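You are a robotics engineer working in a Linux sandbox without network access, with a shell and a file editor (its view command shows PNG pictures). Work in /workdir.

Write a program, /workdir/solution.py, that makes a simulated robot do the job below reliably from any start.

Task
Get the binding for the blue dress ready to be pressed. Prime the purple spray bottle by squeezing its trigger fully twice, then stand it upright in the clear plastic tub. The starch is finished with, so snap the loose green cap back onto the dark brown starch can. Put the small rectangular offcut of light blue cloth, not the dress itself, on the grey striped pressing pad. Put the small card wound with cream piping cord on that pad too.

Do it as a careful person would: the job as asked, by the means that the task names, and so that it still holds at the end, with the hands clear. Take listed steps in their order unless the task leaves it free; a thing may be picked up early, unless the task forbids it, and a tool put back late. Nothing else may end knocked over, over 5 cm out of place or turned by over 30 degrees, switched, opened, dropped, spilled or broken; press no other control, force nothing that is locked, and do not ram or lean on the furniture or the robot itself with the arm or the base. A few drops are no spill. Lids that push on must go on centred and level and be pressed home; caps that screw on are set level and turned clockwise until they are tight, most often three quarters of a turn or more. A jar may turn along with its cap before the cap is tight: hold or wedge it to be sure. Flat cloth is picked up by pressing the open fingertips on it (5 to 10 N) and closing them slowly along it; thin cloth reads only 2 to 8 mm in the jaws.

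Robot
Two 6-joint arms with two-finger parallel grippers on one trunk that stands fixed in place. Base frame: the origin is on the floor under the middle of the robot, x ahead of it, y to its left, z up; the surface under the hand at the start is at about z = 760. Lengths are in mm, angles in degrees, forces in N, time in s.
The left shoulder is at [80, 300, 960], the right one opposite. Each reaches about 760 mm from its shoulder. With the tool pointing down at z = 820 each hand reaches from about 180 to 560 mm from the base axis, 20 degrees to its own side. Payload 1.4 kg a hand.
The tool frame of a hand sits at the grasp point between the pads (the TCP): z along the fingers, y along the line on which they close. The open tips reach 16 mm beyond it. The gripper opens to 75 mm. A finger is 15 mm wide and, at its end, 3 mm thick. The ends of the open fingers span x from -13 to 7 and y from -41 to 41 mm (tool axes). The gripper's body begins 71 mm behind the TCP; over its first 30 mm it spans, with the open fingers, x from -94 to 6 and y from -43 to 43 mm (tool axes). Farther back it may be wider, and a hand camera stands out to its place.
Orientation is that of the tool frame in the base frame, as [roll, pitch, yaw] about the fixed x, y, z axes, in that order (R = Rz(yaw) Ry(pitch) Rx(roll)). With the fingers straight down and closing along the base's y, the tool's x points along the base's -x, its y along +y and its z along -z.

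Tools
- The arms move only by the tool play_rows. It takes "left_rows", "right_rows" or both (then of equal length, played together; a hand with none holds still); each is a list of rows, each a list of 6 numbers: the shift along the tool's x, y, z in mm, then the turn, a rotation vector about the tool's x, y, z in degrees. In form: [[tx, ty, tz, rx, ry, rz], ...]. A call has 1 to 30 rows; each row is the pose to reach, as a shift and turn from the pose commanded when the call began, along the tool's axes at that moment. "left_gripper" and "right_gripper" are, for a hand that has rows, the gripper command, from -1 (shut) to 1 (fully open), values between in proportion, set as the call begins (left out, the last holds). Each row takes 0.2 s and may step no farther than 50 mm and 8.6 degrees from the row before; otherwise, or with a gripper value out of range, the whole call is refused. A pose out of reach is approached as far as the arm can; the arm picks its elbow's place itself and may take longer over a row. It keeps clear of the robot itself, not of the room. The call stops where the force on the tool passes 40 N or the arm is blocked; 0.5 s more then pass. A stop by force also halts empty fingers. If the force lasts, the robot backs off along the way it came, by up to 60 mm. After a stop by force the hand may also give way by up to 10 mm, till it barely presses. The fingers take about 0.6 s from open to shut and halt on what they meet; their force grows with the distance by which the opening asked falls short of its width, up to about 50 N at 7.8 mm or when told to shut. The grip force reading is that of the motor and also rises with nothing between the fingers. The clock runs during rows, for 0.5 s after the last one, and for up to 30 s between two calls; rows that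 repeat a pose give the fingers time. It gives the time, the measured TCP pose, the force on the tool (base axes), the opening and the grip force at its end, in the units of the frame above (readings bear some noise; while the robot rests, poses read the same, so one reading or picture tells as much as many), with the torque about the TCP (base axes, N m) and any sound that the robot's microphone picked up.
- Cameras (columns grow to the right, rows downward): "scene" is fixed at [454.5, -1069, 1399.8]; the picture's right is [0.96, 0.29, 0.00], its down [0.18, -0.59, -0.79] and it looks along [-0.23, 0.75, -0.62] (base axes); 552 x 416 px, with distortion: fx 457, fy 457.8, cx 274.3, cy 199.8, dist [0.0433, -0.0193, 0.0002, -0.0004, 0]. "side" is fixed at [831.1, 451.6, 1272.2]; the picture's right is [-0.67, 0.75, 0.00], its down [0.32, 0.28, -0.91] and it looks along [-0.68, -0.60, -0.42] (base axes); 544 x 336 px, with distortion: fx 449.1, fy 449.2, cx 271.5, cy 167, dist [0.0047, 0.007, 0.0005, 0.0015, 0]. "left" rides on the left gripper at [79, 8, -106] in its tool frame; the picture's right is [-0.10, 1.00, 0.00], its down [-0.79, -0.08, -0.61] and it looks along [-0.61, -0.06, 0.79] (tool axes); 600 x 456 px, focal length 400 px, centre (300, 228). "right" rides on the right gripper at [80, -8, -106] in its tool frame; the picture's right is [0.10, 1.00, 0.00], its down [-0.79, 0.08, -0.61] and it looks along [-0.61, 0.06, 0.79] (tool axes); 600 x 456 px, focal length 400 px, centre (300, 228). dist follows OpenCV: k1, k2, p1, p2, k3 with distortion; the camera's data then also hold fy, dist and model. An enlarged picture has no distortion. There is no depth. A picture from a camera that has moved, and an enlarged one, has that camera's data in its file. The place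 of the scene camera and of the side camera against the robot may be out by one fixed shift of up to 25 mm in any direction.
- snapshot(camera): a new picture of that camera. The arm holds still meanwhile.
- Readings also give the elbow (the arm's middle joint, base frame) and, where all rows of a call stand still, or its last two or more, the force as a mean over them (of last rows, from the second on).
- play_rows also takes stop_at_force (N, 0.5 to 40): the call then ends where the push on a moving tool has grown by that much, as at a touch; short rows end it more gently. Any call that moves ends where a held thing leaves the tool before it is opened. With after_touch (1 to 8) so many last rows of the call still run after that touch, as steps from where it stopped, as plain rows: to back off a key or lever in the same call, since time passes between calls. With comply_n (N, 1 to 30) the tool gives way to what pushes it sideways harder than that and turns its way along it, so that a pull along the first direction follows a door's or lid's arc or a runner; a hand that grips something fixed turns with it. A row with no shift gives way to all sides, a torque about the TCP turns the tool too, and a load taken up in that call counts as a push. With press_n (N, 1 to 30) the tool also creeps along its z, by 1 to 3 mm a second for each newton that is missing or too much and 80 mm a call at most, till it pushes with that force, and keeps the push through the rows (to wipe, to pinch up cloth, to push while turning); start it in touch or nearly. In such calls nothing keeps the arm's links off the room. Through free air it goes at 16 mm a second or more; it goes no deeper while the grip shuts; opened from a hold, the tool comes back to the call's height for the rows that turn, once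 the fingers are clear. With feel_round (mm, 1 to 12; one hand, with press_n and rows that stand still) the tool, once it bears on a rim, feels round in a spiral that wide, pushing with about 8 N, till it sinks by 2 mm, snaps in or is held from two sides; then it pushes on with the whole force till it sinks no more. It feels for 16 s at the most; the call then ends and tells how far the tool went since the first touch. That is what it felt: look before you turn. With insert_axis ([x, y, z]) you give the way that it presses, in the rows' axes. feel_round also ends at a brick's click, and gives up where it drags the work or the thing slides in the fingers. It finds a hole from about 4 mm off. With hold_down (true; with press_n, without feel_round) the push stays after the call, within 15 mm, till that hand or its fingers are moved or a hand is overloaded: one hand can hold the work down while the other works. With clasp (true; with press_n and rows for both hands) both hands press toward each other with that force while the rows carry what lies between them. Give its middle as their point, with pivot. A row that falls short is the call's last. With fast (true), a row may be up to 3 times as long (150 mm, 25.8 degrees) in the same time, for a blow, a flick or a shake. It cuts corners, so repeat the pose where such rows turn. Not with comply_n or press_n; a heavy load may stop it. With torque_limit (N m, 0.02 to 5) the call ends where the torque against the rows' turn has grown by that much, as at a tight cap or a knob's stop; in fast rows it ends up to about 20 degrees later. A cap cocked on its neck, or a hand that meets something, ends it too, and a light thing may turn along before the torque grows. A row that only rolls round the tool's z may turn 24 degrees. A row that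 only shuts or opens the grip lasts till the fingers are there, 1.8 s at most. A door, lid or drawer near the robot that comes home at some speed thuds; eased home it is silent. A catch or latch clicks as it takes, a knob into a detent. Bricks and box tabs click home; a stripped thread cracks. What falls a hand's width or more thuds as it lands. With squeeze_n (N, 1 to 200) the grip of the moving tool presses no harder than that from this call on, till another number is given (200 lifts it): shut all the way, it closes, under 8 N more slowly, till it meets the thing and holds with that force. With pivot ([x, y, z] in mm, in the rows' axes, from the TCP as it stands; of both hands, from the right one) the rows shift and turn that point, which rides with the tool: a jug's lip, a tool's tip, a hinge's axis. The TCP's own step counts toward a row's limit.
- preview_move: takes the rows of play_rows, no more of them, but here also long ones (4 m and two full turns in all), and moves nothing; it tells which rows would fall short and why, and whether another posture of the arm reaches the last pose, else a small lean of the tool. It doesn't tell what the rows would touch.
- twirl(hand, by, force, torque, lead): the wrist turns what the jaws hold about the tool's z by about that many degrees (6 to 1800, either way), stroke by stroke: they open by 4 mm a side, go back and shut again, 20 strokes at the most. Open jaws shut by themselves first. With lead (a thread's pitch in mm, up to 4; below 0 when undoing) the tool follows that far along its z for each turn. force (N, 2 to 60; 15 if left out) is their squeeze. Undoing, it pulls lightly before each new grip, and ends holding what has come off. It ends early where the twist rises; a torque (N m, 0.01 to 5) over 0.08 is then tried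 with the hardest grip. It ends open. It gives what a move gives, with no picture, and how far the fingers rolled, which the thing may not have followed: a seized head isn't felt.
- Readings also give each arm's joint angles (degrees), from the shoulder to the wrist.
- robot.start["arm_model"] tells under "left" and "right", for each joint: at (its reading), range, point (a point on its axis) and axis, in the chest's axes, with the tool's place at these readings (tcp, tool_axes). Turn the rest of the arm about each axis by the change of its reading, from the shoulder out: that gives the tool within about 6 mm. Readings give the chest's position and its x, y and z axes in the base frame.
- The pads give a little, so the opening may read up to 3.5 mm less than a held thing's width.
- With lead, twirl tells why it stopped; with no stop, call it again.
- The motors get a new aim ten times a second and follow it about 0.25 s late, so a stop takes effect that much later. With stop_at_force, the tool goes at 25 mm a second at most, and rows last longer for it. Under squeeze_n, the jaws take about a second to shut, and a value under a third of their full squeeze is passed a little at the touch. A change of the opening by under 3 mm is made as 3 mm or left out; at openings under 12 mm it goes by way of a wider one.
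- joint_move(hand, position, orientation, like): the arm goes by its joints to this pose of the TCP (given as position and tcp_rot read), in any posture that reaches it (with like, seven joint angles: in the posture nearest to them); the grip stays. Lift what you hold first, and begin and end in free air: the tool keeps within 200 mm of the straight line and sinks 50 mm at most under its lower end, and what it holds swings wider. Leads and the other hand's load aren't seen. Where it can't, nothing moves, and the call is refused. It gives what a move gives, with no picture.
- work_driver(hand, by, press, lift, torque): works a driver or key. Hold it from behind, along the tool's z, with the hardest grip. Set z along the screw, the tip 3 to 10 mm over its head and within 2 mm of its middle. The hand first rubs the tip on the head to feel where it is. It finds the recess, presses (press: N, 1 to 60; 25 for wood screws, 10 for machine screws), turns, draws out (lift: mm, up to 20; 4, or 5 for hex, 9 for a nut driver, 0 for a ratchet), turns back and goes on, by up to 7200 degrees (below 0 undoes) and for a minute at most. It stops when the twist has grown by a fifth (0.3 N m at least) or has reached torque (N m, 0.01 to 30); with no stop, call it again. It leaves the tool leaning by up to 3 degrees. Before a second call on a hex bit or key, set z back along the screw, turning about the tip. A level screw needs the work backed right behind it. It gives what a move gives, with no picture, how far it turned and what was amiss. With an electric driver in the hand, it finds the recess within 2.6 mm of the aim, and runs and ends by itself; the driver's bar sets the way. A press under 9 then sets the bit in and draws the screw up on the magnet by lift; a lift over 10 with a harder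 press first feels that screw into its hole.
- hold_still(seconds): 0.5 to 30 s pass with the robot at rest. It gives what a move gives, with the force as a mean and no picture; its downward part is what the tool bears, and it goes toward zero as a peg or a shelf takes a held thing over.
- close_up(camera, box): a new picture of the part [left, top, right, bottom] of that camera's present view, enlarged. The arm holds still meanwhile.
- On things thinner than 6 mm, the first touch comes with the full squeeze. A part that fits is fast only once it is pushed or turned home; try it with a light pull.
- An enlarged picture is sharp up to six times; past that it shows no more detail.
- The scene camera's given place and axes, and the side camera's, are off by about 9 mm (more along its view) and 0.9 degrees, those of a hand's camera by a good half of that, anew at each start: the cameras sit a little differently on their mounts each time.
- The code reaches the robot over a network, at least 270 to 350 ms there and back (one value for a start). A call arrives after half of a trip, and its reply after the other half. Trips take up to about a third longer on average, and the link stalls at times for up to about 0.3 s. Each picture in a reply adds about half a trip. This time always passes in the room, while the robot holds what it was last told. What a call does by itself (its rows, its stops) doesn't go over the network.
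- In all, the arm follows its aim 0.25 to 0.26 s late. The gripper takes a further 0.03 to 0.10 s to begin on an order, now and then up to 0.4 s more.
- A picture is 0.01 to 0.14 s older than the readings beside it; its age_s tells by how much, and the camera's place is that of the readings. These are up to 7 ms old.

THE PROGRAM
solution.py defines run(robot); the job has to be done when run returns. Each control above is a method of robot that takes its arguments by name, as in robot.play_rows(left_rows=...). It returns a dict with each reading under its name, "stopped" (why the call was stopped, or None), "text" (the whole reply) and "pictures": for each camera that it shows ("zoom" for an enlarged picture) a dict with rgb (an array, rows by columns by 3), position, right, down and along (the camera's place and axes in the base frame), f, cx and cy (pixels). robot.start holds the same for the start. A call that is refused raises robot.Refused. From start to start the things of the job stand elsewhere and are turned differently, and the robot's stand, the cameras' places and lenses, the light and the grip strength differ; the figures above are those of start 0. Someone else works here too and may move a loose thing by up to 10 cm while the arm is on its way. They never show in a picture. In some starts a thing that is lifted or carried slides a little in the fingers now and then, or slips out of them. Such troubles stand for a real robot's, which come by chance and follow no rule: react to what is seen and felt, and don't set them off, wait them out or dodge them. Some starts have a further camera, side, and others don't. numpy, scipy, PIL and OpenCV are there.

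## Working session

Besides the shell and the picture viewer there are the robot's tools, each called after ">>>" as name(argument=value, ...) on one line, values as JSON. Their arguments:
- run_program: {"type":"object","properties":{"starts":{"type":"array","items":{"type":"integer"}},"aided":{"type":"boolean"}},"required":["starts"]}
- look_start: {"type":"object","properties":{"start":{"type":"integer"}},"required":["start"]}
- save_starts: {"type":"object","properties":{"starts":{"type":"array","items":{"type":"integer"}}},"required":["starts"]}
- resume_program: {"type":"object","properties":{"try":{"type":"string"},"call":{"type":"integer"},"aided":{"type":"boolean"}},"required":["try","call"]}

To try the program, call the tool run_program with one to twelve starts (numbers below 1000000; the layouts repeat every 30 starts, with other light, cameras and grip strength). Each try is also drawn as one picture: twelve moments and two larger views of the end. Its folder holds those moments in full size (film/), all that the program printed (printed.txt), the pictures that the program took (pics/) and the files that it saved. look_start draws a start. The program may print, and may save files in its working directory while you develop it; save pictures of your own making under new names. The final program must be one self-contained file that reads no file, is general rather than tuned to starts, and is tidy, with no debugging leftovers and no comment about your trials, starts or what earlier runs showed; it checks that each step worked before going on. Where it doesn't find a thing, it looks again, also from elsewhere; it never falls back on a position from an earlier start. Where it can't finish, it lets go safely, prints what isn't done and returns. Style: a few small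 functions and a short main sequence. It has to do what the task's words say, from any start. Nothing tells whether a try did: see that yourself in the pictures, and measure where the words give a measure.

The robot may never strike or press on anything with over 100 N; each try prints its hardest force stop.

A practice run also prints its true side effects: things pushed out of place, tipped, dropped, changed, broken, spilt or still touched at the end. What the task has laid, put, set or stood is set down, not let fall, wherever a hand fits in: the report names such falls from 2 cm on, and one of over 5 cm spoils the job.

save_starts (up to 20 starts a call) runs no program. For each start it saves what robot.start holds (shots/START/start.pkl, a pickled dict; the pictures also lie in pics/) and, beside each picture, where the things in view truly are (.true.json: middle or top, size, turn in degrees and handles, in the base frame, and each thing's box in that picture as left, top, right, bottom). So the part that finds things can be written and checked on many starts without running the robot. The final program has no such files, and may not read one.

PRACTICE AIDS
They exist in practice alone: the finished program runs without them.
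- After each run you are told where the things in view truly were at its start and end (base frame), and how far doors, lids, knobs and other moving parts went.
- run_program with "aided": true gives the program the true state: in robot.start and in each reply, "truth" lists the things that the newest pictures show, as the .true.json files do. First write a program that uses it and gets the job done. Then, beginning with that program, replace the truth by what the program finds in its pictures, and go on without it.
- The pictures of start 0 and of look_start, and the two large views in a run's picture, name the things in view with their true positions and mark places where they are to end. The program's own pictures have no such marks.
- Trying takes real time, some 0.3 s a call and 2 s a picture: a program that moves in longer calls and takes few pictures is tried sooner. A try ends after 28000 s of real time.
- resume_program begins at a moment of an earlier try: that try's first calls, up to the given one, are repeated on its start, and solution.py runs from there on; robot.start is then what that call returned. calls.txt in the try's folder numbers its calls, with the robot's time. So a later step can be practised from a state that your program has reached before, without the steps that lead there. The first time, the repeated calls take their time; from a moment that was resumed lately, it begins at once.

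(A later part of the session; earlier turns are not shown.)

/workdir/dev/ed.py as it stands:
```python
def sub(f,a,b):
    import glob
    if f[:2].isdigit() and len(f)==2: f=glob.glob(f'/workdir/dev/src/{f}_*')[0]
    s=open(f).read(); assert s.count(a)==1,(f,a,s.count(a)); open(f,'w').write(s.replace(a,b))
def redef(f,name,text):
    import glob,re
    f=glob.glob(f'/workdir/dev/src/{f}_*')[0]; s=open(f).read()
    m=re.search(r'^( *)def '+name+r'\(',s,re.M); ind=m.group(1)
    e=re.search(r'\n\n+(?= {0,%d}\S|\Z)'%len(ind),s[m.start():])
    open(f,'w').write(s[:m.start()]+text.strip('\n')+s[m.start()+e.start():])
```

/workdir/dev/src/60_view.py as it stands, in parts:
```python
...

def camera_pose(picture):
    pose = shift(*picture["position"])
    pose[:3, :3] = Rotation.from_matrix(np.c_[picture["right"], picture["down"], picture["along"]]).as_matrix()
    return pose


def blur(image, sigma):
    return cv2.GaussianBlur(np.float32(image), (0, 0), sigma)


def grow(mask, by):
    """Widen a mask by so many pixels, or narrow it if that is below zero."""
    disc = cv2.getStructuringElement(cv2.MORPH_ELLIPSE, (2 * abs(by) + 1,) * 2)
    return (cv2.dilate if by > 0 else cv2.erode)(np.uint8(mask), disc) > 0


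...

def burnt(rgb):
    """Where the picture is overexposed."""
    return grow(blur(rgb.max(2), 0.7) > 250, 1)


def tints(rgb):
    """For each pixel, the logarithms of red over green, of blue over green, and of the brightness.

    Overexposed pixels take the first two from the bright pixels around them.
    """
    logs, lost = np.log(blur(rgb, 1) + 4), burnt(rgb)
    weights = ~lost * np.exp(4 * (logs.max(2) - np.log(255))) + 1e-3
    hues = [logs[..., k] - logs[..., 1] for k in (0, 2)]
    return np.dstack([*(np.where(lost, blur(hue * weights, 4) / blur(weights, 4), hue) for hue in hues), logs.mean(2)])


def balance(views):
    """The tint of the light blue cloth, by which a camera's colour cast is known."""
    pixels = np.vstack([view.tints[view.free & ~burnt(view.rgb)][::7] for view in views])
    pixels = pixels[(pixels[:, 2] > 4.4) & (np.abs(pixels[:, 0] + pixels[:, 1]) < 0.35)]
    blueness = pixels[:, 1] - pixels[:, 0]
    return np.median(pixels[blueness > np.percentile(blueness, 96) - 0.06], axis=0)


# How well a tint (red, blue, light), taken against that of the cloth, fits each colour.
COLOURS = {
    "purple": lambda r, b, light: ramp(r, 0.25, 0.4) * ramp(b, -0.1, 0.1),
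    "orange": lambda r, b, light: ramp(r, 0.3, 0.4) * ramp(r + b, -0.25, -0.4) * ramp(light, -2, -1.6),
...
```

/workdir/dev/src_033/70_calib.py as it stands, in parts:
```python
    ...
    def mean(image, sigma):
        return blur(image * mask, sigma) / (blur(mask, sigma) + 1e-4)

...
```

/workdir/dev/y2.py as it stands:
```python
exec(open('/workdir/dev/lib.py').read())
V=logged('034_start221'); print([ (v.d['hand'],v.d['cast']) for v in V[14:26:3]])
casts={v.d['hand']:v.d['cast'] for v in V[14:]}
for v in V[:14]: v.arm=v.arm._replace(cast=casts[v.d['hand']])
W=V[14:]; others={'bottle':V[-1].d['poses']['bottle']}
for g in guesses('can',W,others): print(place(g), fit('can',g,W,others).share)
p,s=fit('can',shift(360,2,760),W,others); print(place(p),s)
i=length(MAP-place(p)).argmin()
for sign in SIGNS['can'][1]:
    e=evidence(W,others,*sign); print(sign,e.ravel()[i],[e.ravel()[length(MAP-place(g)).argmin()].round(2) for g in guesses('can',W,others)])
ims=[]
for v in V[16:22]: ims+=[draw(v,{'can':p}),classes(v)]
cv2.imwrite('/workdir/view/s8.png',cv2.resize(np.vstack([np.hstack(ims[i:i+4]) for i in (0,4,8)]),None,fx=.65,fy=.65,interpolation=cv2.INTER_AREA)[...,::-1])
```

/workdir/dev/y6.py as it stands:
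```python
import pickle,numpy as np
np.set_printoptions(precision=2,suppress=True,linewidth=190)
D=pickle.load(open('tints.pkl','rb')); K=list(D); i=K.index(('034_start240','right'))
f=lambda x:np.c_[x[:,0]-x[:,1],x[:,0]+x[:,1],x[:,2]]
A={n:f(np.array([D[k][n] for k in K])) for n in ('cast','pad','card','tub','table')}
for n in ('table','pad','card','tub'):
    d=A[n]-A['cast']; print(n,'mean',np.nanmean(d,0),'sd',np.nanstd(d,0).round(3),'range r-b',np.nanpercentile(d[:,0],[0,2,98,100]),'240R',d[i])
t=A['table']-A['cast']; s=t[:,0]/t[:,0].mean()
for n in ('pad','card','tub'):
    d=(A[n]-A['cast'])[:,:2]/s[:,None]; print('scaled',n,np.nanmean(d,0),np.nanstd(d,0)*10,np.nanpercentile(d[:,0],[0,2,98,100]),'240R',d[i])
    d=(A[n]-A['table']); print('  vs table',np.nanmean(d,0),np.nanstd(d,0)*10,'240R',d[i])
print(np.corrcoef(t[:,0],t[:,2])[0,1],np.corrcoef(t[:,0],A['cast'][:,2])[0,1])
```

```bash
cd /workdir/dev; cat src/40_arm.py src/50_plan.py src/90_bottle.py src/92_cap.py
```

```text
# ---------------------------------------------------------------- moving an arm

class Arm:
    """One arm. Joint angles are those that the motors read; poses are where the hand truly is."""

    def __init__(self, robot, name):
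        self.robot, self.name = robot, name
        self.side = 1 if name == "left" else -1
        self.base = np.array([60.0, 300.0 * self.side, 960.0])
        self.footing, self.offsets, self.slack = np.eye(4), np.zeros(6), np.zeros(6)
        at, m = robot.start["arm_model"][name]["at"], -self.side
        self.motors = np.array([m * at[0], at[1], at[3] - 90, at[4] - 90, m * (at[5] - 90), m * at[6]])
        self.sounds = ""
        self.take_in(robot.start)
        self.command = self.read_pose(self.motors)
        self.command_known = False
        self.given_mount = inverse(self.command) @ camera_pose(robot.start["pictures"][name])
        self.mount, self.cast = self.given_mount, np.float32([-0.05, 0.1, 5.1])
        self.load, self.grasp, self.hold, self.origin, self.held_at = None, None, None, None, 0.0
        self.lift, self.bearing = 0.0, np.zeros(3)  # the upward force that the hand exerts, and where on the tool
        self.bulks = {}

    def reading(self, what):
        return np.array(self.reply[f"{self.name}_{what}"], float)

    def read_pose(self, joints):
        return link_frames(self.base, joints)[-1]

    def frames(self, joints):
        return self.footing @ link_frames(self.base, joints + self.offsets + sag(joints))

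    def take_in(self, reply):
        """Note a reply's readings, and on which side of its backlash each joint now stands."""
        self.reply, before = reply, self.motors
        pose = shift(*self.reading("position"))
        pose[:3, :3] = Rotation.from_euler("xyz", self.reading("tcp_rot"), degrees=True).as_matrix()
        self.motors = solve_joints(self.base, pose, stretch=True)
        self.slack = np.clip(self.slack + before - self.motors, -BACKLASH, BACKLASH)
        self.joints = self.motors + self.slack
        self.sounds += reply.get("heard") or ""
        return not reply.get("stopped")

    @property
    def tool(self):
        return self.frames(self.joints)[-1]

    @property
    def opening(self):
        return float(self.reading("grip_width"))

    @property
    def emptied(self):
        """Whether the load has left the fingers."""
        return self.opening < self.held_at / 2 or "left the tool" in (self.reply["stopped"] or "")

    def listen(self):
        """What was heard during this arm's moves since this was last asked."""
        sounds, self.sounds = self.sounds, ""
        return sounds

    def reach(self, tool, spare=3.0):
        """The joint angles for this pose, or None if it leaves a joint less than spare to its end."""
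        joints = solve_joints(self.base, inverse(self.footing) @ tool)
        if joints is None:
            return None
        joints = joints - self.offsets - sag(joints - self.offsets)
        return joints if freedom(joints) >= spare else None

    def reach_all(self, tools, spare=3.0):
        path = []
        for tool in tools:
            path.append(self.reach(tool, spare))
            if path[-1] is None or np.abs(path[-1] - path[max(0, len(path) - 2)]).max() > 45:
                return None
        return path

    def body(self, joints, opening):
        """Spheres that fill the hand, the wrist, and the links up to the wrist."""
        f = self.frames(joints)
        shoulder, elbow, wrist = (place(frame) for frame in f[1:4])
        links = np.vstack([spheres([self.base - 45 * UP, shoulder], 48),
                           spheres(np.linspace(shoulder, elbow, 7), 38),
                           spheres(np.linspace(apply(f[2], (0, 0, 50)), apply(f[2], (195, 0, 60)), 6), 38)])
        motors = spheres([wrist, apply(f[3], (68, 0, -70))], 44)
        return moved(f[-1], hand_spheres(opening)), motors, links

    def bulk(self, parked):
        """A few spheres that cover the whole arm, parked or as it stands."""
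        key = "parked" if parked else self.reply["clock"]
        if key not in self.bulks:
            hand, motors, links = self.body(PARKED if parked else self.joints, FULL_OPENING)
            tips = hand[[0, len(FINGER_SPHERES)]] + (0, 0, 0, 20)
            self.bulks[key] = np.vstack([hand[hand[:, 3] > 9], tips, motors, links])
        return self.bulks[key]

    def aim(self, joints):
        """The pose to command so that the soft joints exert the hand's force at these angles."""
        frames = self.frames(joints)
        point = apply(frames[-1], self.bearing)
        levers = [sign * frame[:3, "xyz".index(axis)] @ np.cross(point - place(frame), UP)
                  for frame, axis, sign in zip(frames, JOINT_AXES, JOINT_SIGNS)]
        bent = joints + self.lift * np.array(levers) / STIFFNESS
        return self.read_pose(bent.clip(JOINT_LOW + 0.5, JOINT_HIGH - 0.5))

    def play(self, poses, **options):
        """Command these poses, one a row and more where a step is too long; False if stopped."""
        poses = [pose for a, b in zip([self.command] + poses, poses) for pose in between(a, b, 48, 8.2)]
        return all(self.call(poses[k:k + 30], options) for k in range(0, len(poses), 30))

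    def call(self, commands, options):
        rows = [to_row(inverse(self.command) @ pose).round(3).tolist() for pose in commands]
        if not self.take_in(self.robot.play_rows(**{f"{self.name}_rows": rows}, **options)):
            line = [p for a, b in zip([self.command] + commands, commands) for p in between(a, b, 0.5)]
            commands = [min(line, key=lambda pose: length(place(pose) - self.reading("position")))]
            self.command_known = False
        self.command = commands[-1]
        return not self.reply["stopped"]

    def resync(self):
        """In free air, command the present pose outright, so that rows start from a known one."""
        if self.command_known:
            return
        q, m = self.motors, -self.side
        pose = self.read_pose(q)
        try:
            reply = self.robot.joint_move(
                hand=self.name, position=place(pose).tolist(),
                orientation=Rotation.from_matrix(pose[:3, :3]).as_euler("xyz", degrees=True).tolist(),
                like=[float(a) for a in (m * q[0], q[1], 0, q[2] + 90, q[3] + 90, m * q[4] + 90, m * q[5])])
            self.command, self.command_known = pose, self.take_in(reply)
        except self.robot.Refused:
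            pass

    def follow(self, path, speed=200.0, **options):
        """Go through these joint angles, leading each joint by its friction; False if stopped."""
        path = np.array([self.joints] + list(path))
        poses = [self.read_pose(q) for q in path]
        steps = np.array([to_row(inverse(a) @ b) for a, b in zip(poses, poses[1:])])
        way = np.r_[0, np.cumsum(np.maximum(length(steps[:, :3]), 6 * length(steps[:, 3:])) + 1e-6)]
        count = math.ceil(way[-1] / (0.2 * speed)) + 2
        pace = np.minimum(1, np.minimum(np.arange(count) + 1, count - np.arange(count)) / 3)
        marks = np.r_[0, np.cumsum(pace)] / pace.sum() * way[-1]
        commands = []
        for mark in marks[1:]:
            q, behind = (np.array([np.interp(s, way, angles) for angles in path.T]) for s in (mark, mark - 8))
            commands.append(self.aim(q + FRICTION_LAG * np.tanh((q - behind) / 0.15)))
        return self.play(commands, **options)

    def slide(self, tool, speed=80.0, **options):
        """Go straight to this pose."""
        path = self.reach_all(between(self.tool, tool), spare=-1)
        if path is None:
            raise Trouble("the arm does not reach that far")
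        return self.follow(path, speed, **options)

    def settle(self, tool, within=1.5, point=(0, 0, 0)):
        """Nudge the joints through their friction until that point of the tool is in its place."""
        goal, extra = self.reach(tool, spare=-1), np.zeros(6)
        if goal is None:
            raise Trouble("the arm does not reach that far")
        for _ in range(5):
            miss = goal - self.joints
            if length(apply(self.tool, point) - apply(tool, point)) < within and np.abs(miss).max() < 0.8:
                return
            self.play([self.aim(goal + 0.5 * FRICTION_LAG * np.tanh(miss / 0.1) + extra)] * 2)
            extra += 0.8 * (goal - self.joints)

    def press(self, force, joints=None):
        """Come to press down with this force, staying at these joint angles or else at the present ones."""
        commands = []
        for self.lift in np.linspace(self.lift, -force, 4)[1:]:
            commands.append(self.aim(self.joints if joints is None else joints))
        return self.play(commands)

    def set_grip(self, opening, squeeze=200):
        """Move the fingers and return the opening at which they stop."""
        self.play([self.command] * 2, squeeze_n=squeeze, **{f"{self.name}_gripper": 2 * opening / FULL_OPENING - 1})
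        return self.opening


# ---------------------------------------------------------------- keeping clear

class Room:
    """The robot's arms and what it knows of the things around them."""

    def __init__(self, robot):
        self.robot = robot
        self.arms = [Arm(robot, "left"), Arm(robot, "right")]
        self.poses, self.offcut, self.squeezes, self.snapped = {}, None, 0, False
        self.fallen = set()  # things that slipped out of the fingers and have yet to be set down properly
        self.floor = TABLE + 212  # until the things are found, all below this counts as taken
        self.desk = None  # a frame on the near edge of the work, its x pointing away from the robot
        self.random = np.random.default_rng(0)

    def other(self, arm):
        return self.arms[arm is self.arms[0]]

    def besides(self, name):
        return {thing: pose for thing, pose in self.poses.items() if thing != name}

    def gap_to_things(self, balls, ignore=()):
        gaps = [CROSSBAR.gap(balls)]
        for name, pose in self.poses.items():
            if name not in ignore and OUTLINES[name].gap(local := moved(inverse(pose), balls)) < 40:
                gaps += [part.gap(local) for part in SHAPES[name]]
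        return min(gaps)

    def gap_round(self, name, pose):
        """The least distance from a thing in this pose to the others."""
        return self.gap_to_things(moved(pose, SKINS[name]), [name])

    def clearance(self, arm, joints, opening=None, ignore=(), parked=False):
        """The least distance from the arm to the table, the things and the robot itself.

        With parked, the other arm is taken to be out of the way, unless it holds something.
        """
        other = self.other(arm)
        hand, motors, links = arm.body(joints, arm.opening if opening is None else opening)
        moving = np.vstack([hand, motors, links[5:]])
        lowest = moving[moving[:, 3] > 6] if "table" in ignore else moving
        gaps = [(lowest[:, 2] - lowest[:, 3]).min() - self.floor,
                self.gap_to_things(moving, (arm.load, *ignore)), length(moving[:, :2]).min() - 130,
                sphere_gap(hand[hand[:, 3] < 30], links) + 10, sphere_gap(hand[-2:], motors) + 15]
        return min(*gaps, sphere_gap(moving[moving[:, 3] > 9], other.bulk(parked and not other.load)) - 25)

    def route(self, arm, goal):
        """A clear path in joint angles for the empty hand, or None."""
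        start = arm.joints
        ends = [(q, self.clearance(arm, q) - 1) for q in (start, goal)]

        def clear(q):
            return self.clearance(arm, q) >= min(20, *(gap + 0.3 * np.abs(q - end).max() for end, gap in ends))

        def detour():
            shares = np.sort(self.random.uniform(-0.2, 1.2, self.random.integers(1, 3))).clip(0, 1)
            spread = self.random.uniform(0.2, 1.5) * np.array([15, 15, 15, 20, 20, 20])
            rise = self.random.uniform(0, 1) * np.array([0, -25, 0, 10, 0, 0])
            return [np.clip(start + s * (goal - start) + rise + self.random.normal(0, spread),
                            JOINT_LOW + 4, JOINT_HIGH - 4) for s in shares]

        ways = [np.array([start, *stops, goal]) for stops in [[]] + [detour() for _ in range(600)]]
        for way in sorted(ways, key=lambda way: length(np.diff(way, axis=0) * (2, 2, 2, 1, 1, 0.5)).sum()):
            path = [q for a, b in zip(way, way[1:]) for q in np.linspace(a, b, 2 + int(np.abs(a - b).max() / 2))[1:]]
            if all(clear(path[k]) for k in self.random.permutation(len(path))):
                return path
        return None

    def travel(self, arm, goal):
        """Take the empty hand to these joint angles, sending the other arm aside if it is in the way."""
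        arm.resync()
        free = self.clearance(arm, goal) >= min(20, self.clearance(arm, goal, parked=True))
        path = self.route(arm, goal) if free else None
        if path is None and self.park(self.other(arm)):
            path = self.route(arm, goal)
        if path is None:
            raise Trouble("there is no clear way for the arm")
        if not arm.follow(path):
            raise Trouble("the arm was stopped on its way")

    def park(self, arm):
        """Fold an empty arm back in front of its shoulder; False if it stays where it is."""
        if arm.load or np.abs(arm.joints - PARKED).max() < 4:
            return False
        arm.resync()
        path = self.route(arm, PARKED)
        return path is not None and arm.follow(path)


def lookouts():
    """Many postures with the first joint at zero, and the tool's pose in each, seen from the arm's base."""
    joints = np.random.default_rng(1).uniform([0, -30, -50, -90, -35, -110], [0, 70, 60, -6, 35, 110], (30000, 6))
    joints = joints[np.abs(joints[:, 1:4].sum(1) + 5) < 40]
    tools = np.array([link_frames((0, 0, 0), q)[-1] for q in joints])
    useful = (np.abs(tools[:, 2, 3]) < 140) & (tools[:, 0, 3] > 150)
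    return joints[useful], tools[useful]


LOOKOUT_JOINTS, LOOKOUT_TOOLS = lookouts()


def outlook(room, arm, target, distance, wrist=None, unlike=()):
    """Joint angles from which the arm's camera looks down on the target, or None.

    wrist gives the angles wished for its last two joints; unlike lists camera places to keep away from.
    """
    cameras = LOOKOUT_TOOLS @ arm.mount
    high = LOOKOUT_TOOLS[:, 2, 3] + arm.base[2] > room.floor + 36
    choices = []
    for swing in heading(target - arm.base) + np.arange(-60, 61, 6):
        frame = shift(*arm.base) @ turn("z", swing)
        sight = apply(inverse(frame), target) - cameras[:, :3, 3]
        seen = np.einsum("ni,nij->nj", sight, cameras[:, :3, :3])
        aside = length(seen[:, :2] / np.maximum(seen[:, 2:], 1) - (0, -0.28))
        joints = LOOKOUT_JOINTS + (swing, 0, 0, 0, 0, 0)
        cost = (400 * aside ** 2 + 60 * np.abs(np.log(length(sight) / distance)) + 80 * sight[:, 2] / length(sight)
                + 0.05 * length(joints - arm.joints))
        if wrist is not None:
            cost += 0.5 * length((joints[:, 4:] - wrist) * (1.5, 1))
        for eye in unlike:
            cost += 0.3 * np.maximum(0, 130 - length(apply(frame, cameras[:, :3, 3]) - eye))
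        keep = high & (aside < 0.4)
        choices.append(np.c_[cost[keep], joints[keep]])
    choices = np.vstack(choices)
    ranked = choices[np.argsort(choices[:, 0])[:600], 1:]
    return next((q for q in ranked if room.clearance(arm, q, parked=True) >= 22), None)


# ---------------------------------------------------------------- the spray bottle

TRIGGER_TRAVEL = 13.0
HEAD_GRASPS = [Grasp(shift(0, 0, 181) @ pointing(yaw, tilt), 55, 24, 40, (tilt / 35) ** 2)
               for yaw in (0, 180) for tilt in range(-60, 71, 10)]
# One finger on the trigger and one behind the collar, their straight edges just below the head's tail.
TRIGGER_GRASPS = [Grasp(shift(-15.5, 0, height) @ pointing(yaw, tilt) @ shift(-7), 74, 52, 30, cost)
                  for yaw in (90, -90) for tilt, height, cost in [(-75, 152.5, 0), (-65, 151.5, 0.5), (-57, 150, 2)]]


def out_from_under(tool):
    """The pose with the fingers drawn out from under the bottle's head without lifting it."""
    return shift(*apply(turn("z", heading(tool[:, 2])), (-34, 0, -4))) @ tool


def plan_squeeze(room, pose):
    """The arm and the grasp for the trigger of a bottle in this pose, and their cost."""
    def cost(arm, grasp):
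        tool = pose @ grasp.tool
        cramped = arm.reach(tool, spare=10) is None
        going_in = strain(room, arm, tool, grasp.opening, ["bottle"])
        going_out = strain(room, arm, out_from_under(tool), grasp.opening, ["bottle"], standoff=STANDOFF / 2)
        return grasp.cost + 10 * cramped + going_in + (going_out - LEAST_STRAIN) / 8

    plans = [(arm, grasp, cost(arm, grasp)) for arm in room.arms for grasp in TRIGGER_GRASPS]
    return min(plans, key=lambda plan: plan[2])


def plan_turn(room):
    """How to set the bottle down nearby, turned so that a hand gets at its trigger."""
    here, tub = place(room.poses["bottle"]), place(room.poses["tub"])

    def cost(pose):
        exact = plan_squeeze(room, pose)[2]
        askew = (min(exact + 12, plan_squeeze(room, pose @ turn("z", error))[2]) for error in (-4, 4))
        return exact if math.isinf(exact) else (exact + max(askew)) / 2 + length(place(pose) - here) / 20

    def has_room(pose):
        return room.gap_round("bottle", pose) > min(25, 3 + length(place(pose) - here))

    towards_tub = [here + share * (tub - here) for share in (0, 0.15, 0.3)]
    for points in (towards_tub, map(place, free_places(room, "bottle", here, (50, 100)))):
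        poses = filter(has_room, [shift(*point) @ turn("z", yaw) for point in points for yaw in range(0, 360, 15)])
        with contextlib.suppress(Blocked):
            return plan_move(room, "bottle", HEAD_GRASPS, [(pose, cost(pose)) for pose in poses], 20)
    raise Blocked("no hand can turn the bottle")


def turn_bottle(room):
    arm, grasp, goal = pick_up(room, "bottle", lambda: plan_turn(room))
    carry(room, arm, shift(z=18) @ goal)
    set_down(room, arm, goal, grasp.opening)
    if glance(room, arm, "bottle") is None:
        locate(room, "bottle")


def prime_bottle(room):
    def planner():
        if plan_squeeze(room, room.poses["bottle"])[2] > 16:
            turn_bottle(room)
        plan = plan_squeeze(room, room.poses["bottle"])
        if math.isinf(plan[2]):
            raise Trouble("no hand gets at the trigger")
        return plan

    arm, grasp, _ = reach_for(room, "bottle", planner)
    while room.squeezes < 2:
        arm.listen()
        full = abs(arm.set_grip(0, grasp.squeeze) - grasp.width) < 1.5 or "click" in arm.listen()
        room.squeezes += full
        arm.set_grip(grasp.opening, 20)
        room.poses["bottle"] = room.poses["bottle"] @ shift(-TRIGGER_TRAVEL / 2)
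        seen = glance(room, arm, "bottle")
        if not full or seen is None or arm.reach(seen @ grasp.tool, spare=0) is None:
            break
        arm.settle(seen @ grasp.tool)
    arm.slide(out_from_under(arm.tool), 40)
    let_go(room, arm, grasp.opening, STANDOFF / 2)
    if room.squeezes < 2:
        raise Trouble("the trigger did not go all the way")


def stow_bottle(room):
    def planner():
        goals = [(room.poses["tub"] @ shift(z=TUB_FLOOR) @ turn("z", yaw), abs(wrap(yaw, 180)) / 20)
                 for yaw in range(0, 360, 15)]
        return plan_move(room, "bottle", HEAD_GRASPS, goals, 90)

    locate(room, "tub")
    arm, grasp, goal = pick_up(room, "bottle", planner)
    set_down(room, arm, hover(room, arm, "tub", goal, 84 * UP), grasp.opening)


# ---------------------------------------------------------------- the cap

CAP_GRASPS = [Grasp(shift(z=22) @ pointing(yaw, tilt) @ shift(3), 66, 42, 25, abs(tilt - 15) / 10)
              for yaw in range(0, 360, 15) for tilt in (-10, 5, 15, 25)]


def centre_cap(room, arm, seat, aside):
    """Bring the held cap from beside the can to just over its rim, by what the hand sees. Gives its seat."""
    views = []
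    for offset in (aside, aside * (0.5, 0.5, 1), 42 * UP, 14 * UP):
        arm.slide(shift(*offset) @ seat @ inverse(arm.hold), 40)
        views.append(View(room, arm))
        check_hold(room, arm, views[-1])
        views[-1].hide("cap", room.poses["cap"])
        can = glance(room, arm, "can", views)
        if can is not None:
            seat = shift(*apply(can, CAP_SEAT * UP)) @ turn("z", heading(seat[:, 0]))
    arm.settle(shift(z=12) @ seat @ inverse(arm.hold), 0.8, place(arm.hold))
    return seat


def press_cap(arm, seat):
    """Set the cap on the rim and press harder and harder; True once it snaps on."""
    arm.listen()
    arm.slide(seat @ inverse(arm.hold), 15)
    for force in (3, 6, 10, 14, 18, 22, 26):
        miss = place(arm.tool @ arm.hold) - place(seat)
        if length(miss[:2]) > 6 or not -16 < miss[2] < 8:
            break
        arm.press(force, arm.reach(shift(z=miss[2] - 1) @ seat @ inverse(arm.hold), spare=-1))
        if "snap" in arm.listen():
            return True
    return False


def cap_can(room):
    def seats():
        return [(room.poses["can"] @ shift(z=CAP_SEAT) @ turn("z", yaw), 0) for yaw in range(0, 360, 15)]

    def has_room(offset):
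        joints = arm.reach(shift(*offset * 1.2) @ seat @ grasp.tool)
        return joints is not None and room.clearance(arm, joints, parked=True) > 5

    arm, grasp, seat = fetch(room, "cap", CAP_GRASPS, seats, 45, "can")
    away = turn("z", heading((seat @ grasp.tool)[:, 0]) + 180)
    aside = next(filter(has_room, apply(away, [(by, 0, 45) for by in (50, 35, 20)])), 45 * UP)
    seat = hover(room, arm, "can", seat, aside)
    for _ in range(2):
        seat = centre_cap(room, arm, seat, aside)
        if press_cap(arm, seat):
            room.snapped = True
            return let_go(room, arm, grasp.opening)
        arm.press(0)
        arm.slide(shift(z=45) @ seat @ inverse(arm.hold), 40)
    raise Trouble("the cap did not snap on")
```

```bash
cd /workdir/dev; cat lib.py | head -60; cat ed.py; cat y3.py y4.py; ls /workdir/runs/034_start240; cat /workdir/runs/034_start240/log.txt | cut -c1-150 | head -70
```

```text
import glob
exec(''.join(open(f).read() for f in sorted(glob.glob('/workdir/dev/src/*.py'))))
from common import *
np.set_printoptions(precision=2,suppress=True,linewidth=190)
class Dummy:
    class Refused(Exception): pass
    def __init__(s,start): s.start=start
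def survey_of(path):
    d=pickle.load(open(path,'rb')); room=Room(Dummy(d['start']))
    views=[View(room,a,d['start']['pictures'][a.name]) for a in room.arms]
    for l in d['log']:
        a=room.arms[l['hand']=='right']; a.take_in(l['r']); views.append(View(room,a,l['pic']))
    for a in room.arms: a.cast=balance([v for v in views if v.arm is a])
    return room,views,d
NAMES={'bottle':'small spray bottle','can':'starch can','cap':'starch can cap','card':'card of piping cord','tub':'notions tub','pad':'pressing pad'}
def true_poses(T):
    o={}
    for k,n in NAMES.items():
        t=T[n]; o[k]=shift(*t['centre'][:2],t['foot_top_z'][0])@turn('z',t.get('yaw',0))
        if k=='bottle': o[k]=o[k]@shift(8.7)
    return o
def draw(v,poses,col=(0,255,255),im=None):
    im=v.rgb.copy() if im is None else im
    for k,P in poses.items():
        for part in SHAPES.get(k,[]):
            X=apply(P,part.points)
            if apply(inverse(v.pose),X)[:,2].min()>10:
                cv2.polylines(im,[np.int32(cv2.convexHull(np.float32(v.project(X)))*16)],True,col,1,cv2.LINE_AA,4)
    return im

PAL=dict(purple=(160,0,255),orange=(255,120,0),green=(0,255,0),brown=(255,0,0),blue=(80,140,255),pale=(220,220,220),cream=(255,255,0),table=(60,50,40))
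def classes(v): return np.uint8(sum(v.mask(c)[...,None]*np.float32(p) for c,p in PAL.items()).clip(0,255)*v.free[...,None])
def calibrated(s):
    room,views,d=survey_of(f'/workdir/runs/009_start{s}/cal.pkl')
    for a,(o,m,ft) in zip(room.arms,pickle.load(open(f'/workdir/runs/009_start{s}/errs.pkl','rb'))): a.offsets,a.mount,a.footing=o,m,ft
    for v in views: v.pose=v.locate()
    return room,views,d
def show_fit(v,name,pose,others,size=400,search=5):
    px=v.project(apply(pose,np.vstack([p.points for p in SHAPES[name]]))).clip(0,[600,456]); c=(px.min(0)+px.max(0))/2; h=(px.max(0)-px.min(0)).max()/2+12; k=size/2/h
    im=cv2.warpAffine(np.uint8(255*(v.rgb/255)**.75),np.array([[k,0,size/2-k*c[0]],[0,k,size/2-k*c[1]]]),(size,size),flags=cv2.INTER_CUBIC); n=0
    for col,pts,o in outline(v,name,pose,others):
        p=v.project(pts); off=edge_offsets(v,col,p,o,search)
        for a,b,d in zip(p,o,off):
            n+=1; A=np.int32((a-c)*k+size/2).tolist(); cv2.circle(im,A,1,(0,255,255) if np.isfinite(d) else (255,0,0),-1)
            if np.isfinite(d): cv2.line(im,A,np.int32((a+b*d-c)*k+size/2).tolist(),(255,255,0),1)
    return im,n
def logged(run):
    out=[]
    for d in pickle.load(open(f'/workdir/runs/{run}/views.pkl','rb')):
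        v=View.__new__(View); v.d=d; v.rgb=cv2.imdecode(d['png'],1); v.pose=d['pose']; v.free=np.unpackbits(d['free']).reshape(456,600)>0
        v.focal=399.9; v.centre=np.array([299.5,227.5]); v.tints=tints(v.rgb); v.masks={}; v.arm=namedtuple('A','cast name')(d['cast'],d['hand']); out.append(v)
    return out
def with_survey(run,src=None):
    V=logged(run); s=int(run.split('start')[1]); room=Room(Dummy(load(s%30)))
    for a,v in zip(room.arms,logged(src) if src else V): a.given_mount=inverse(v.d['tool'])@v.d['pose']
    c=list(pickle.load(open(f'/workdir/runs/{src or run}/survey.pkl','rb')).values())[0]
    for a,e in zip(room.arms,c['arms']): a.offsets,a.mount,a.footing,a.cast=map(np.array,e)
    for v in V: v.arm=room.arms[v.d['hand']=='right']; v.joints=v.d['joints']; v.pose=v.locate()
    return room,V
def reloc(v,grains):
def sub(f,a,b):
    import glob
    if f[:2].isdigit() and len(f)==2: f=glob.glob(f'/workdir/dev/src/{f}_*')[0]
    s=open(f).read(); assert s.count(a)==1,(f,a,s.count(a)); open(f,'w').write(s.replace(a,b))
def redef(f,name,text):
    import glob,re
    f=glob.glob(f'/workdir/dev/src/{f}_*')[0]; s=open(f).read()
    m=re.search(r'^( *)def '+name+r'\(',s,re.M); ind=m.group(1)
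    e=re.search(r'\n\n+(?= {0,%d}\S|\Z)'%len(ind),s[m.start():])
    open(f,'w').write(s[:m.start()]+text.strip('\n')+s[m.start()+e.start():])
exec(open('/workdir/dev/lib.py').read())
C={}
for f in sorted(glob.glob('/workdir/runs/*/survey.pkl')):
    run=f.split('/')[-2]
    if run[:3]<'015': continue
    c=list(pickle.load(open(f,'rb')).values())[0]
    for h,e in zip('LR',c['arms']): C[run.split('start')[1]+h]=np.array(e[3])
A=np.array(list(C.values())); print(len(A)); print(np.percentile(A,[0,2,10,50,90,98,100],axis=0))
for k in sorted(C,key=lambda k:C[k][2])[-12:]: print(k,C[k])
V=logged('034_start240')
ims=[]
for k in (20,21,22,34,39,40): ims+=[V[k].rgb,classes(V[k])]
cv2.imwrite('/workdir/view/s9.png',cv2.resize(np.vstack([np.hstack(ims[i:i+4]) for i in (0,4,8)]),None,fx=.65,fy=.65,interpolation=cv2.INTER_AREA)[...,::-1])
for v in V[:45]: print(v.d['hand'][0],round(v.rgb.mean()),round(np.median(v.rgb[v.free])),round(100*(v.rgb.max(2)>250).mean()),end=' | ')
import sys
sys.argv=['','src','0','[:0]','x']
exec(open('/workdir/dev/bench.py').read())
room,V=prepared('034_start240',0); print([a.cast for a in room.arms])
ims=[]
for k in (20,21,64,66): ims+=[V[k].rgb,classes(V[k])]
for run in ('027_start181','027_start183','027_start180'):
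  for lv in (0,5.4,5.55):
    room,V=prepared(run,lv); print(run,lv,[a.cast for a in room.arms])
for k in (9,11): ims+=[V[k].rgb,classes(V[k])]
cv2.imwrite('/workdir/view/s9.png',cv2.resize(np.vstack([np.hstack(ims[i:i+4]) for i in (0,4,8)]),None,fx=.65,fy=.65,interpolation=cv2.INTER_AREA)[...,::-1])
calls.txt
film
film.png
log.pkl
log.txt
pics
printed.txt
solution.py
survey.pkl
views.pkl
78 v13 spot bottle 14 True 0.79 [ 373.9 -250.9  760. ] y19 l0.0
78 v13 spot can 14 True 0.54 [ 210.5 -217.3  760. ] y-0 l0.0
78 v13 spot cap 14 True 0.9 [ 292.1 -184.1  760. ] y-0 l0.0
78 v13 spot card 14 True 0.55 [ 234.9 -405.5  760. ] y128 l0.0
78 v13 spot pad 14 True 0.65 [ 100.2 -564.6  760. ] y135 l0.0
78 v13 spot tub 14 True 0.71 [ 441.7 -136.8  760. ] y134 l0.0
78 v13 spot offcut 14 True 0.71 [ 338.  -510.5  760. ] 19552
98 v14 glance right bottle True [ 372.7 -248.7  758.8] y21 l0.6 0.74
104 v15 glance right bottle True [ 372.9 -250.2  758.2] y21 l0.9 0.74
108    heard: click
108   grip 49.2 27.4
109 v16 glance right bottle True [ 362.3 -254.3  758.8] y22 l2.2 0.71
115    heard: click
115   grip 50.1 28.0
116 v17 glance right bottle True [ 355.2 -255.6  759.2] y22 l2.4 0.75
137 v19 spot bottle 2 True 0.43 [ 352.6 -255.8  760. ] y19 l0.0
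137 ## prime_bottle True
144 v21 spot tub 2 False 0.23 
150 v23 spot tub 4 False 0.31 
163 v24 spot tub 5 False 0.37 
174 v25 spot tub 6 False 0.39 
178 v26 spot tub 7 False 0.42 
185 v27 spot tub 8 False 0.45 
195 v28 spot tub 9 False 0.48 
206 v29 spot tub 10 False 0.5 
211 v30 spot tub 11 True 0.56 [ 441.2 -135.9  760. ] y134 l0.0
211 plan bottle right tilt 30 [  8. -12.  35. -57.  -6.  -9.] [ 441.2 -135.9  764. ] y-16 l0.0
218 v31 glance right bottle True [ 352.3 -256.3  760.2] y19 l0.2 0.6
223 v32 glance right bottle True [ 354.2 -254.3  758. ] y19 l0.2 0.69
227   grip 23.8 37.9
234 v33 hold bottle 23.8 [ 90.9   1.2 155.6] [ 439.3 -135.6  843.9] y-16 l0.9 0.61
234 v34 glance right tub False [ 441.2 -135.9  760. ] y134 l0.0 0.0
242 v36 spot tub 2 True 0.82 [ 439.3 -137.4  760. ] y134 l0.0
251 v37 hold bottle 23.8 [ 90.8   1.3 155.6] [ 440.  -138.2  843.2] y-16 l0.1 0.62
255 v37 hold bottle 23.8 [ 90.8   1.3 155.6] [ 440.2 -139.1  768.5] y-16 l0.2 
277 v39 spot bottle 2 True 0.5 [ 437.4 -139.   764. ] y-16 l0.0
277 v39 spot tub 2 False 0.23 
283 v41 spot tub 2 False 0.42 
290 v43 spot tub 4 False 0.42 
302 v44 spot tub 5 False 0.43 
313 v45 spot tub 6 False 0.43 
317 v46 spot tub 7 False 0.47 
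325 v47 spot tub 8 False 0.49 
334 v48 spot tub 9 True 0.5 [ 440.5 -136.   760. ] y134 l0.0
334 ## stow_bottle True
334 plan cap right tilt 10 [ 15.  23.  38. -61.  -9.  60.] [ 210.5 -217.3  866. ] y45 l0.0
348 v49 glance right cap True [ 290.5 -185.   757.4] y0 l0.1 0.67
352 v50 glance right cap True [ 290.4 -184.6  756.6] y0 l0.1 0.76
355   grip 40.6 22.9
361 v51 hold cap 40.6 [-7.1  0.4 20.2] [ 261.5 -215.4  914.1] y45 l0.5 0.54
361 v52 glance right can True [ 209.6 -216.2  758.2] y-0 l0.0 0.31
364 v53 hold cap 40.6 [-7.1  0.4 20.2] [ 260.7 -215.7  910.8] y45 l0.3 0.56
364 v53 glance right can True [ 209.7 -216.5  757.9] y-0 l0.0 0.31
366 v54 hold cap 40.6 [-7.   0.3 20.3] [ 235.8 -216.6  908.8] y45 l0.3 0.52
366 v54 glance right can True [ 209.8 -216.8  757.9] y-0 l0.0 0.32
369 v55 hold cap 40.6 [-7.1  0.3 20.3] [ 210.5 -216.4  906.3] y45 l0.2 0.55
369 v55 glance right can False [ 210.  -217.1  759.8] y-0 l0.0 0.14
372 v56 hold cap 44.2 [-6.5  0.  19.6] [ 208.8 -216.8  878.1] y45 l0.3 0.5
372 v56 glance right can False [ 209.5 -216.9  760. ] y-0 l0.0 0.1
379   press 3 [1.1 0.5 1.1] [-1.5 -0.3  4.1] 44.2
381   press 6 [1.7 0.6 0.9] [ 2.  -0.5  5.7] 44.2
382   press 10 [1.9 0.4 0.4] [ 3.6  0.1 10.1] 44.2
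384    heard: snap
384   press 14 [ 2.2  0.1 -0.4] [-0.7  0.1 12. ] 44.2
394   grip 1.1 0.0
401 v58 spot cap 2 False 0.42 
413 v60 spot cap 4 True 0.56 [ 210.6 -216.4  865.8] y45 l0.0
413 ## cap_can True
413 pinch right [ 283.8 -476.   777. ] y-179 l155.0 [ 283.8 -476.   948. ] y-179 l155.0
429   press 8  [-2.3  1.7  7.4] 33.9
```

```bash
cd /workdir/dev; python y6.py; python - <<'E'
from ed import *
redef('60','balance','''
def balance(views):
    """A camera's colour cast: the tint of the light blue cloth, judged by the table's if the cloth is overexposed."""
    pixels = np.vstack([view.tints[view.free][::7] for view in views])
    greyish = pixels[(pixels[:, 2] > 4.4) & (np.abs(pixels[:, 0] + pixels[:, 1]) < 0.35)]
    blueness = greyish[:, 1] - greyish[:, 0]
    cloth = np.median(greyish[blueness > np.percentile(blueness, 96) - 0.06], axis=0)
    if cloth[2] < 5.38:
        return cloth
    return np.median(pixels[(np.abs(pixels - cloth - TABLE_TINT) < (0.2, 0.25, 0.6)).all(1)], axis=0) - TABLE_TINT
''')
sub('60','''def camera_pose(picture):''','''TABLE_TINT = np.float32([0.335, -0.425, -1.2])  # against that of the light blue cloth


def camera_pose(picture):''')
E
sed -n 1,12p src/60_view.py; python y4.py
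```

```text
table mean [ 0.76 -0.09 -1.2 ] sd [0.03 0.01 0.05] range r-b [0.61 0.71 0.8  0.81] 240R [ 0.61  0.01 -1.08]
pad mean [ 0.33 -0.06 -0.15] sd [0.01 0.01 0.05] range r-b [0.26 0.31 0.35 0.35] 240R [ 0.26  0.02 -0.25]
card mean [ 0.68 -0.2  -0.12] sd [0.02 0.01 0.09] range r-b [0.61 0.63 0.72 0.72] 240R [ 0.65 -0.12 -0.33]
tub mean [ 0.43 -0.11 -0.31] sd [0.03 0.02 0.09] range r-b [0.33 0.38 0.48 0.48] 240R [ 0.33 -0.01 -0.23]
scaled pad [ 0.33 -0.06] [0.11 0.08] [0.31 0.31 0.36 0.36] 240R [0.32 0.02]
  vs table [-0.43  0.03  1.06] [0.24 0.09 0.77] 240R [-0.35  0.01  0.83]
scaled card [ 0.68 -0.2 ] [0.31 0.11] [0.61 0.62 0.75 0.8 ] 240R [ 0.8  -0.15]
  vs table [-0.08 -0.11  1.08] [0.33 0.11 1.04] 240R [ 0.03 -0.13  0.75]
scaled tub [ 0.43 -0.11] [0.38 0.19] [0.38 0.38 0.49 0.49] 240R [ 0.41 -0.02]
  vs table [-0.33 -0.02  0.89] [0.46 0.19 1.22] 240R [-0.28 -0.03  0.85]
-0.6710172598580552 -0.42518604927758247
# ---------------------------------------------------------------- pictures

TABLE_TINT = np.float32([0.335, -0.425, -1.2])  # against that of the light blue cloth


def camera_pose(picture):
    pose = shift(*picture["position"])
    pose[:3, :3] = Rotation.from_matrix(np.c_[picture["right"], picture["down"], picture["along"]]).as_matrix()
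    return pose


def blur(image, sigma):
[array([-0.06,  0.11,  5.08], dtype=float32), array([-0.14,  0.18,  5.59], dtype=float32)]
027_start181 0 [array([-0.01,  0.09,  5.29], dtype=float32), array([-0.05,  0.1 ,  5.28], dtype=float32)]
027_start181 5.4 [array([-0.  ,  0.08,  5.37], dtype=float32), array([-0.06,  0.11,  5.42], dtype=float32)]
027_start181 5.55 [array([-0.  ,  0.08,  5.51], dtype=float32), array([-0.05,  0.11,  5.55], dtype=float32)]
027_start183 0 [array([-0.02,  0.01,  5.18], dtype=float32), array([-0.02,  0.09,  5.08], dtype=float32)]
027_start183 5.4 [array([-0.01, -0.03,  5.32], dtype=float32), array([-0.02,  0.09,  5.41], dtype=float32)]
027_start183 5.55 [array([-0.01, -0.03,  5.46], dtype=float32), array([-0.02,  0.09,  5.54], dtype=float32)]
027_start180 0 [array([-0.13,  0.14,  5.01], dtype=float32), array([-0.08,  0.09,  5.1 ], dtype=float32)]
027_start180 5.4 [array([-0.13,  0.13,  5.32], dtype=float32), array([-0.09,  0.1 ,  5.43], dtype=float32)]
027_start180 5.55 [array([-0.12,  0.12,  5.44], dtype=float32), array([-0.08,  0.09,  5.55], dtype=float32)]
```

View /workdir/view/s9.png

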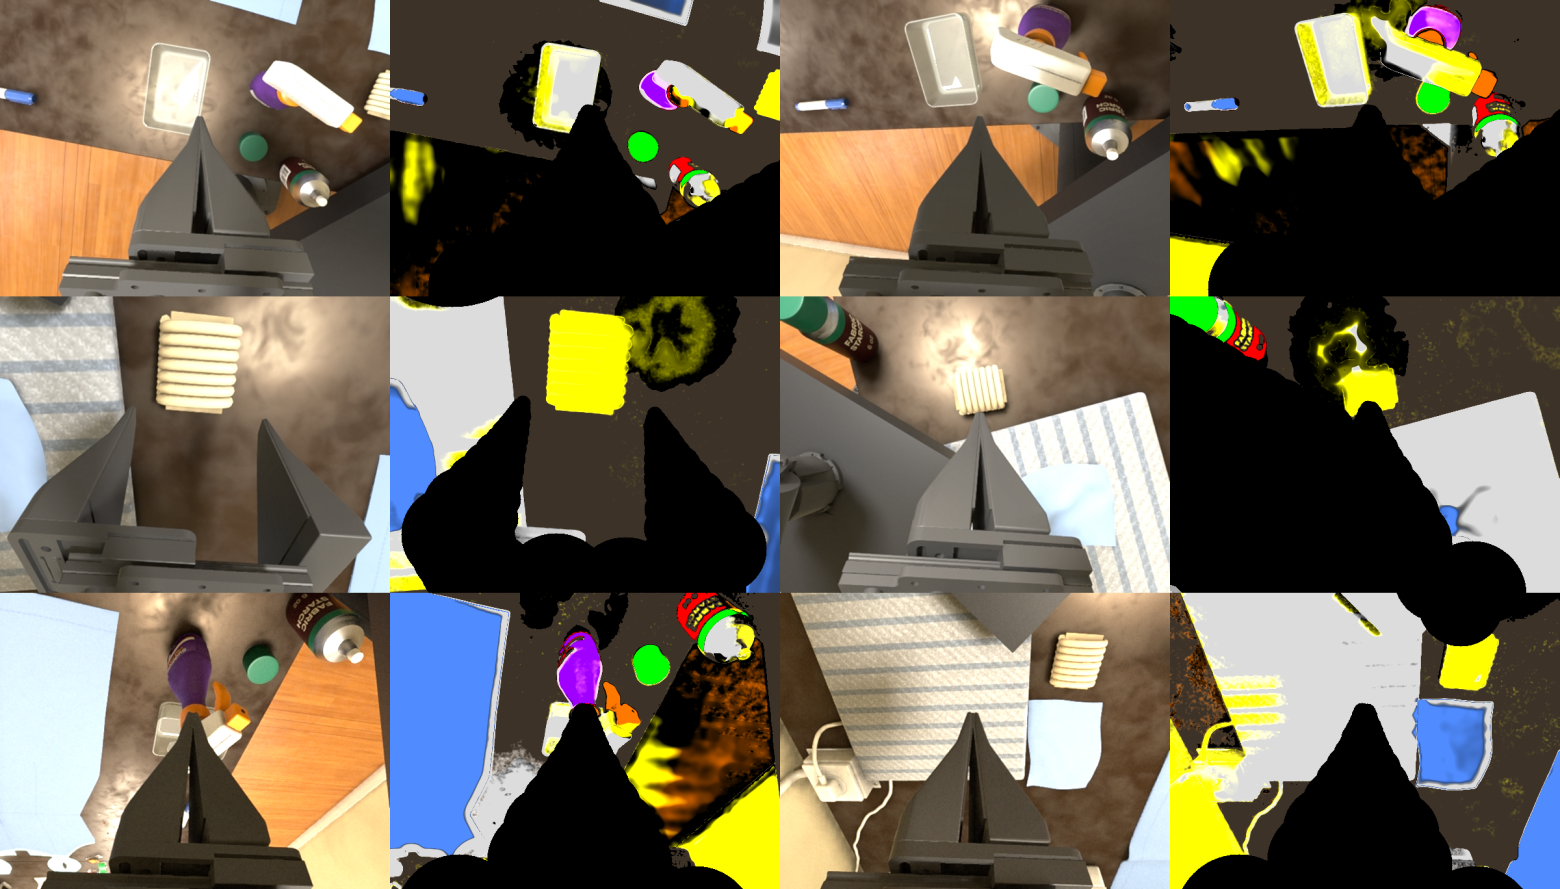

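```bash
cd /workdir/dev; python - <<'E'
from ed import *
sub('60','''def burnt(rgb):
    """Where the picture is overexposed."""
    return grow(blur(rgb.max(2), 0.7) > 250, 1)


''','')
redef('60','tints','''
def tints(rgb):
    """For each pixel, the logarithms of red over green, of blue over green, and of the brightness.

    Where blue is overexposed, it is more than it reads; where red is, the hue is that of the bright pixels around.
    """
    burnt = blur(rgb, 0.7) > 250
    logs, lost = np.log(blur(rgb, 1) + 4) + burnt * np.float32([0, 0, 0.1]), grow(burnt[..., 0], 1)
    weights = ~lost * np.exp(4 * (logs.max(2) - np.log(255))) + 1e-3
    hues = [logs[..., k] - logs[..., 1] for k in (0, 2)]
    return np.dstack([*(np.where(lost, blur(hue * weights, 4) / blur(weights, 4), hue) for hue in hues), logs.mean(2)])
''')
E
python y4.py >/dev/null
```

```text
(no output)
```

View /workdir/view/s9.png

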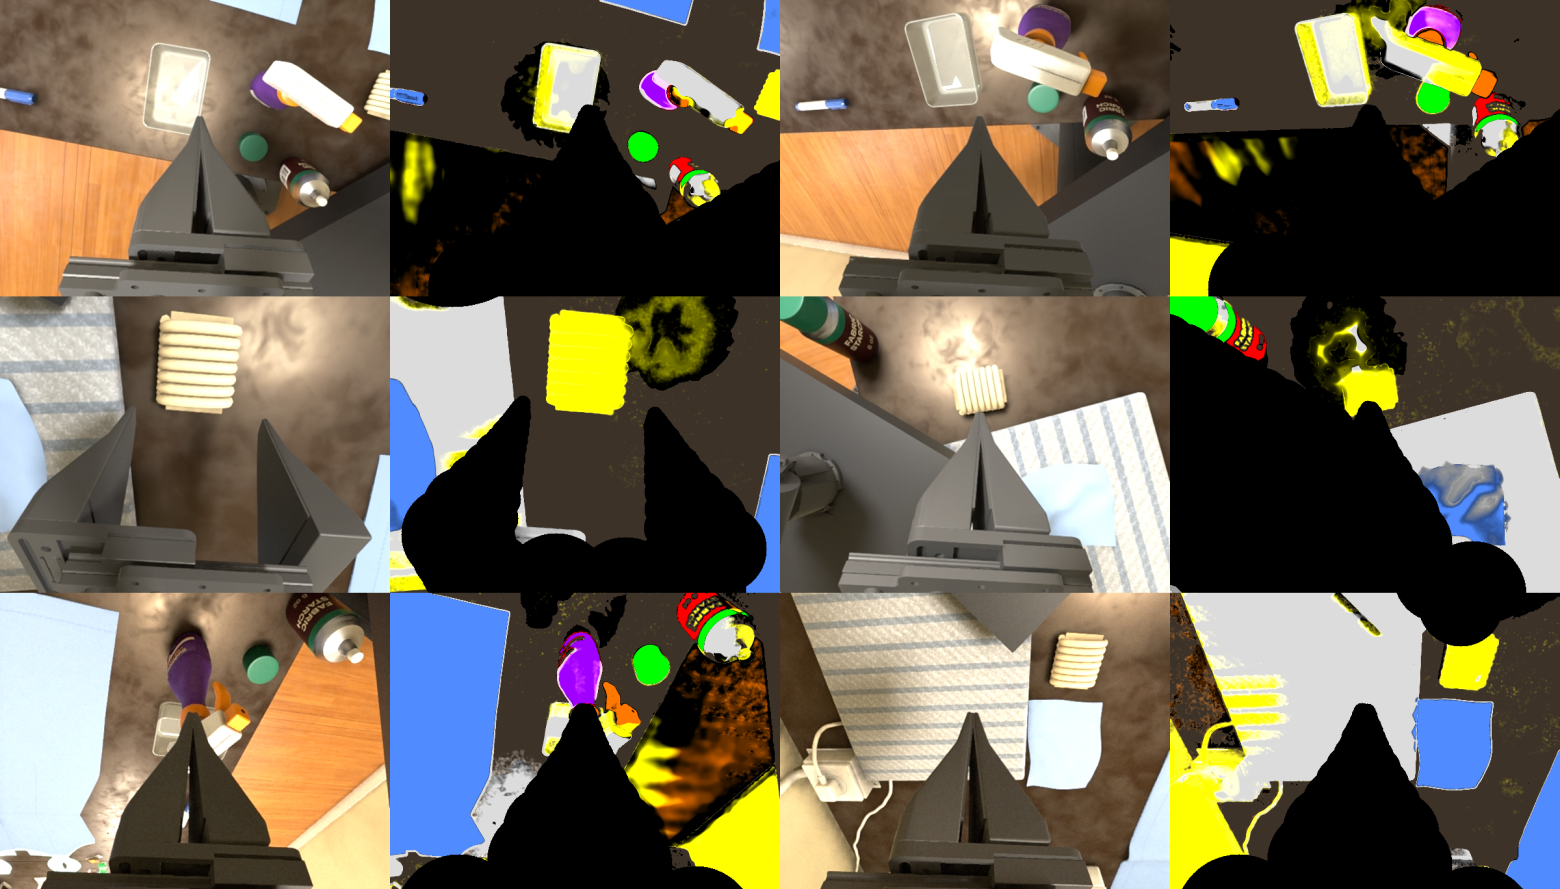

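```bash
cd /workdir/dev; python - <<'E'
from ed import *
sub('60','[0, 0, 0.1]','[0, 0, 0.13]')
E
python y2.py; (python bench.py src 0 "[-26:]" new0 > /tmp/b0.txt 2>&1 &) ; (python bench.py src 5.55 "[-26:]" newB > /tmp/bB.txt 2>&1 &) ; sleep 5; cat /workdir/runs/034_start221/log.txt | cut -c1-150 | head -30
```

```text
[('left', array([-0.08,  0.09,  5.2 ], dtype=float32)), ('left', array([-0.08,  0.09,  5.2 ], dtype=float32)), ('left', array([-0.08,  0.09,  5.2 ], dtype=float32)), ('right', array([-0.09,  0.11,  5.2 ], dtype=float32))]
[ 512. -612.  760.] 0.0
[ 524. -572.  760.] 0.0
[544.  60. 760.] 0.053465346534653464
[360.7   -5.26 761.65] 0.4456066945606695
('green', 90, 26) 0.3909262 [np.float32(0.0), np.float32(0.0), np.float32(0.0)]
('brown', 72, 26) -0.3857074 [np.float32(0.0), np.float32(0.0), np.float32(0.0)]
('brown', 10, 26) -0.46356928 [np.float32(0.0), np.float32(0.0), np.float32(0.0)]
('white', 108, 0) 0.48163375 [np.float32(0.67), np.float32(0.67), np.float32(0.0)]
69 v13 spot bottle 14 True 0.81 [534.8  58.4 760. ] y85 l0.0
69 v13 spot can 14 False 0.0 
91 v15 spot can 2 False 0.12 
103 v17 spot can 4 False 0.07 
106 v18 spot can 5 False 0.13 
116 v19 spot can 6 False 0.0 
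128 v20 spot can 7 False 0.0 
136 v21 spot can 8 False 0.0 
140 v22 spot can 9 False 0.0 
149 v23 spot can 10 False 0.04 
160 v24 spot can 11 False 0.05 
165 v25 spot can 12 False 0.05 
165 TROUBLE in locate the can was not found
170 end; cpu 24
```

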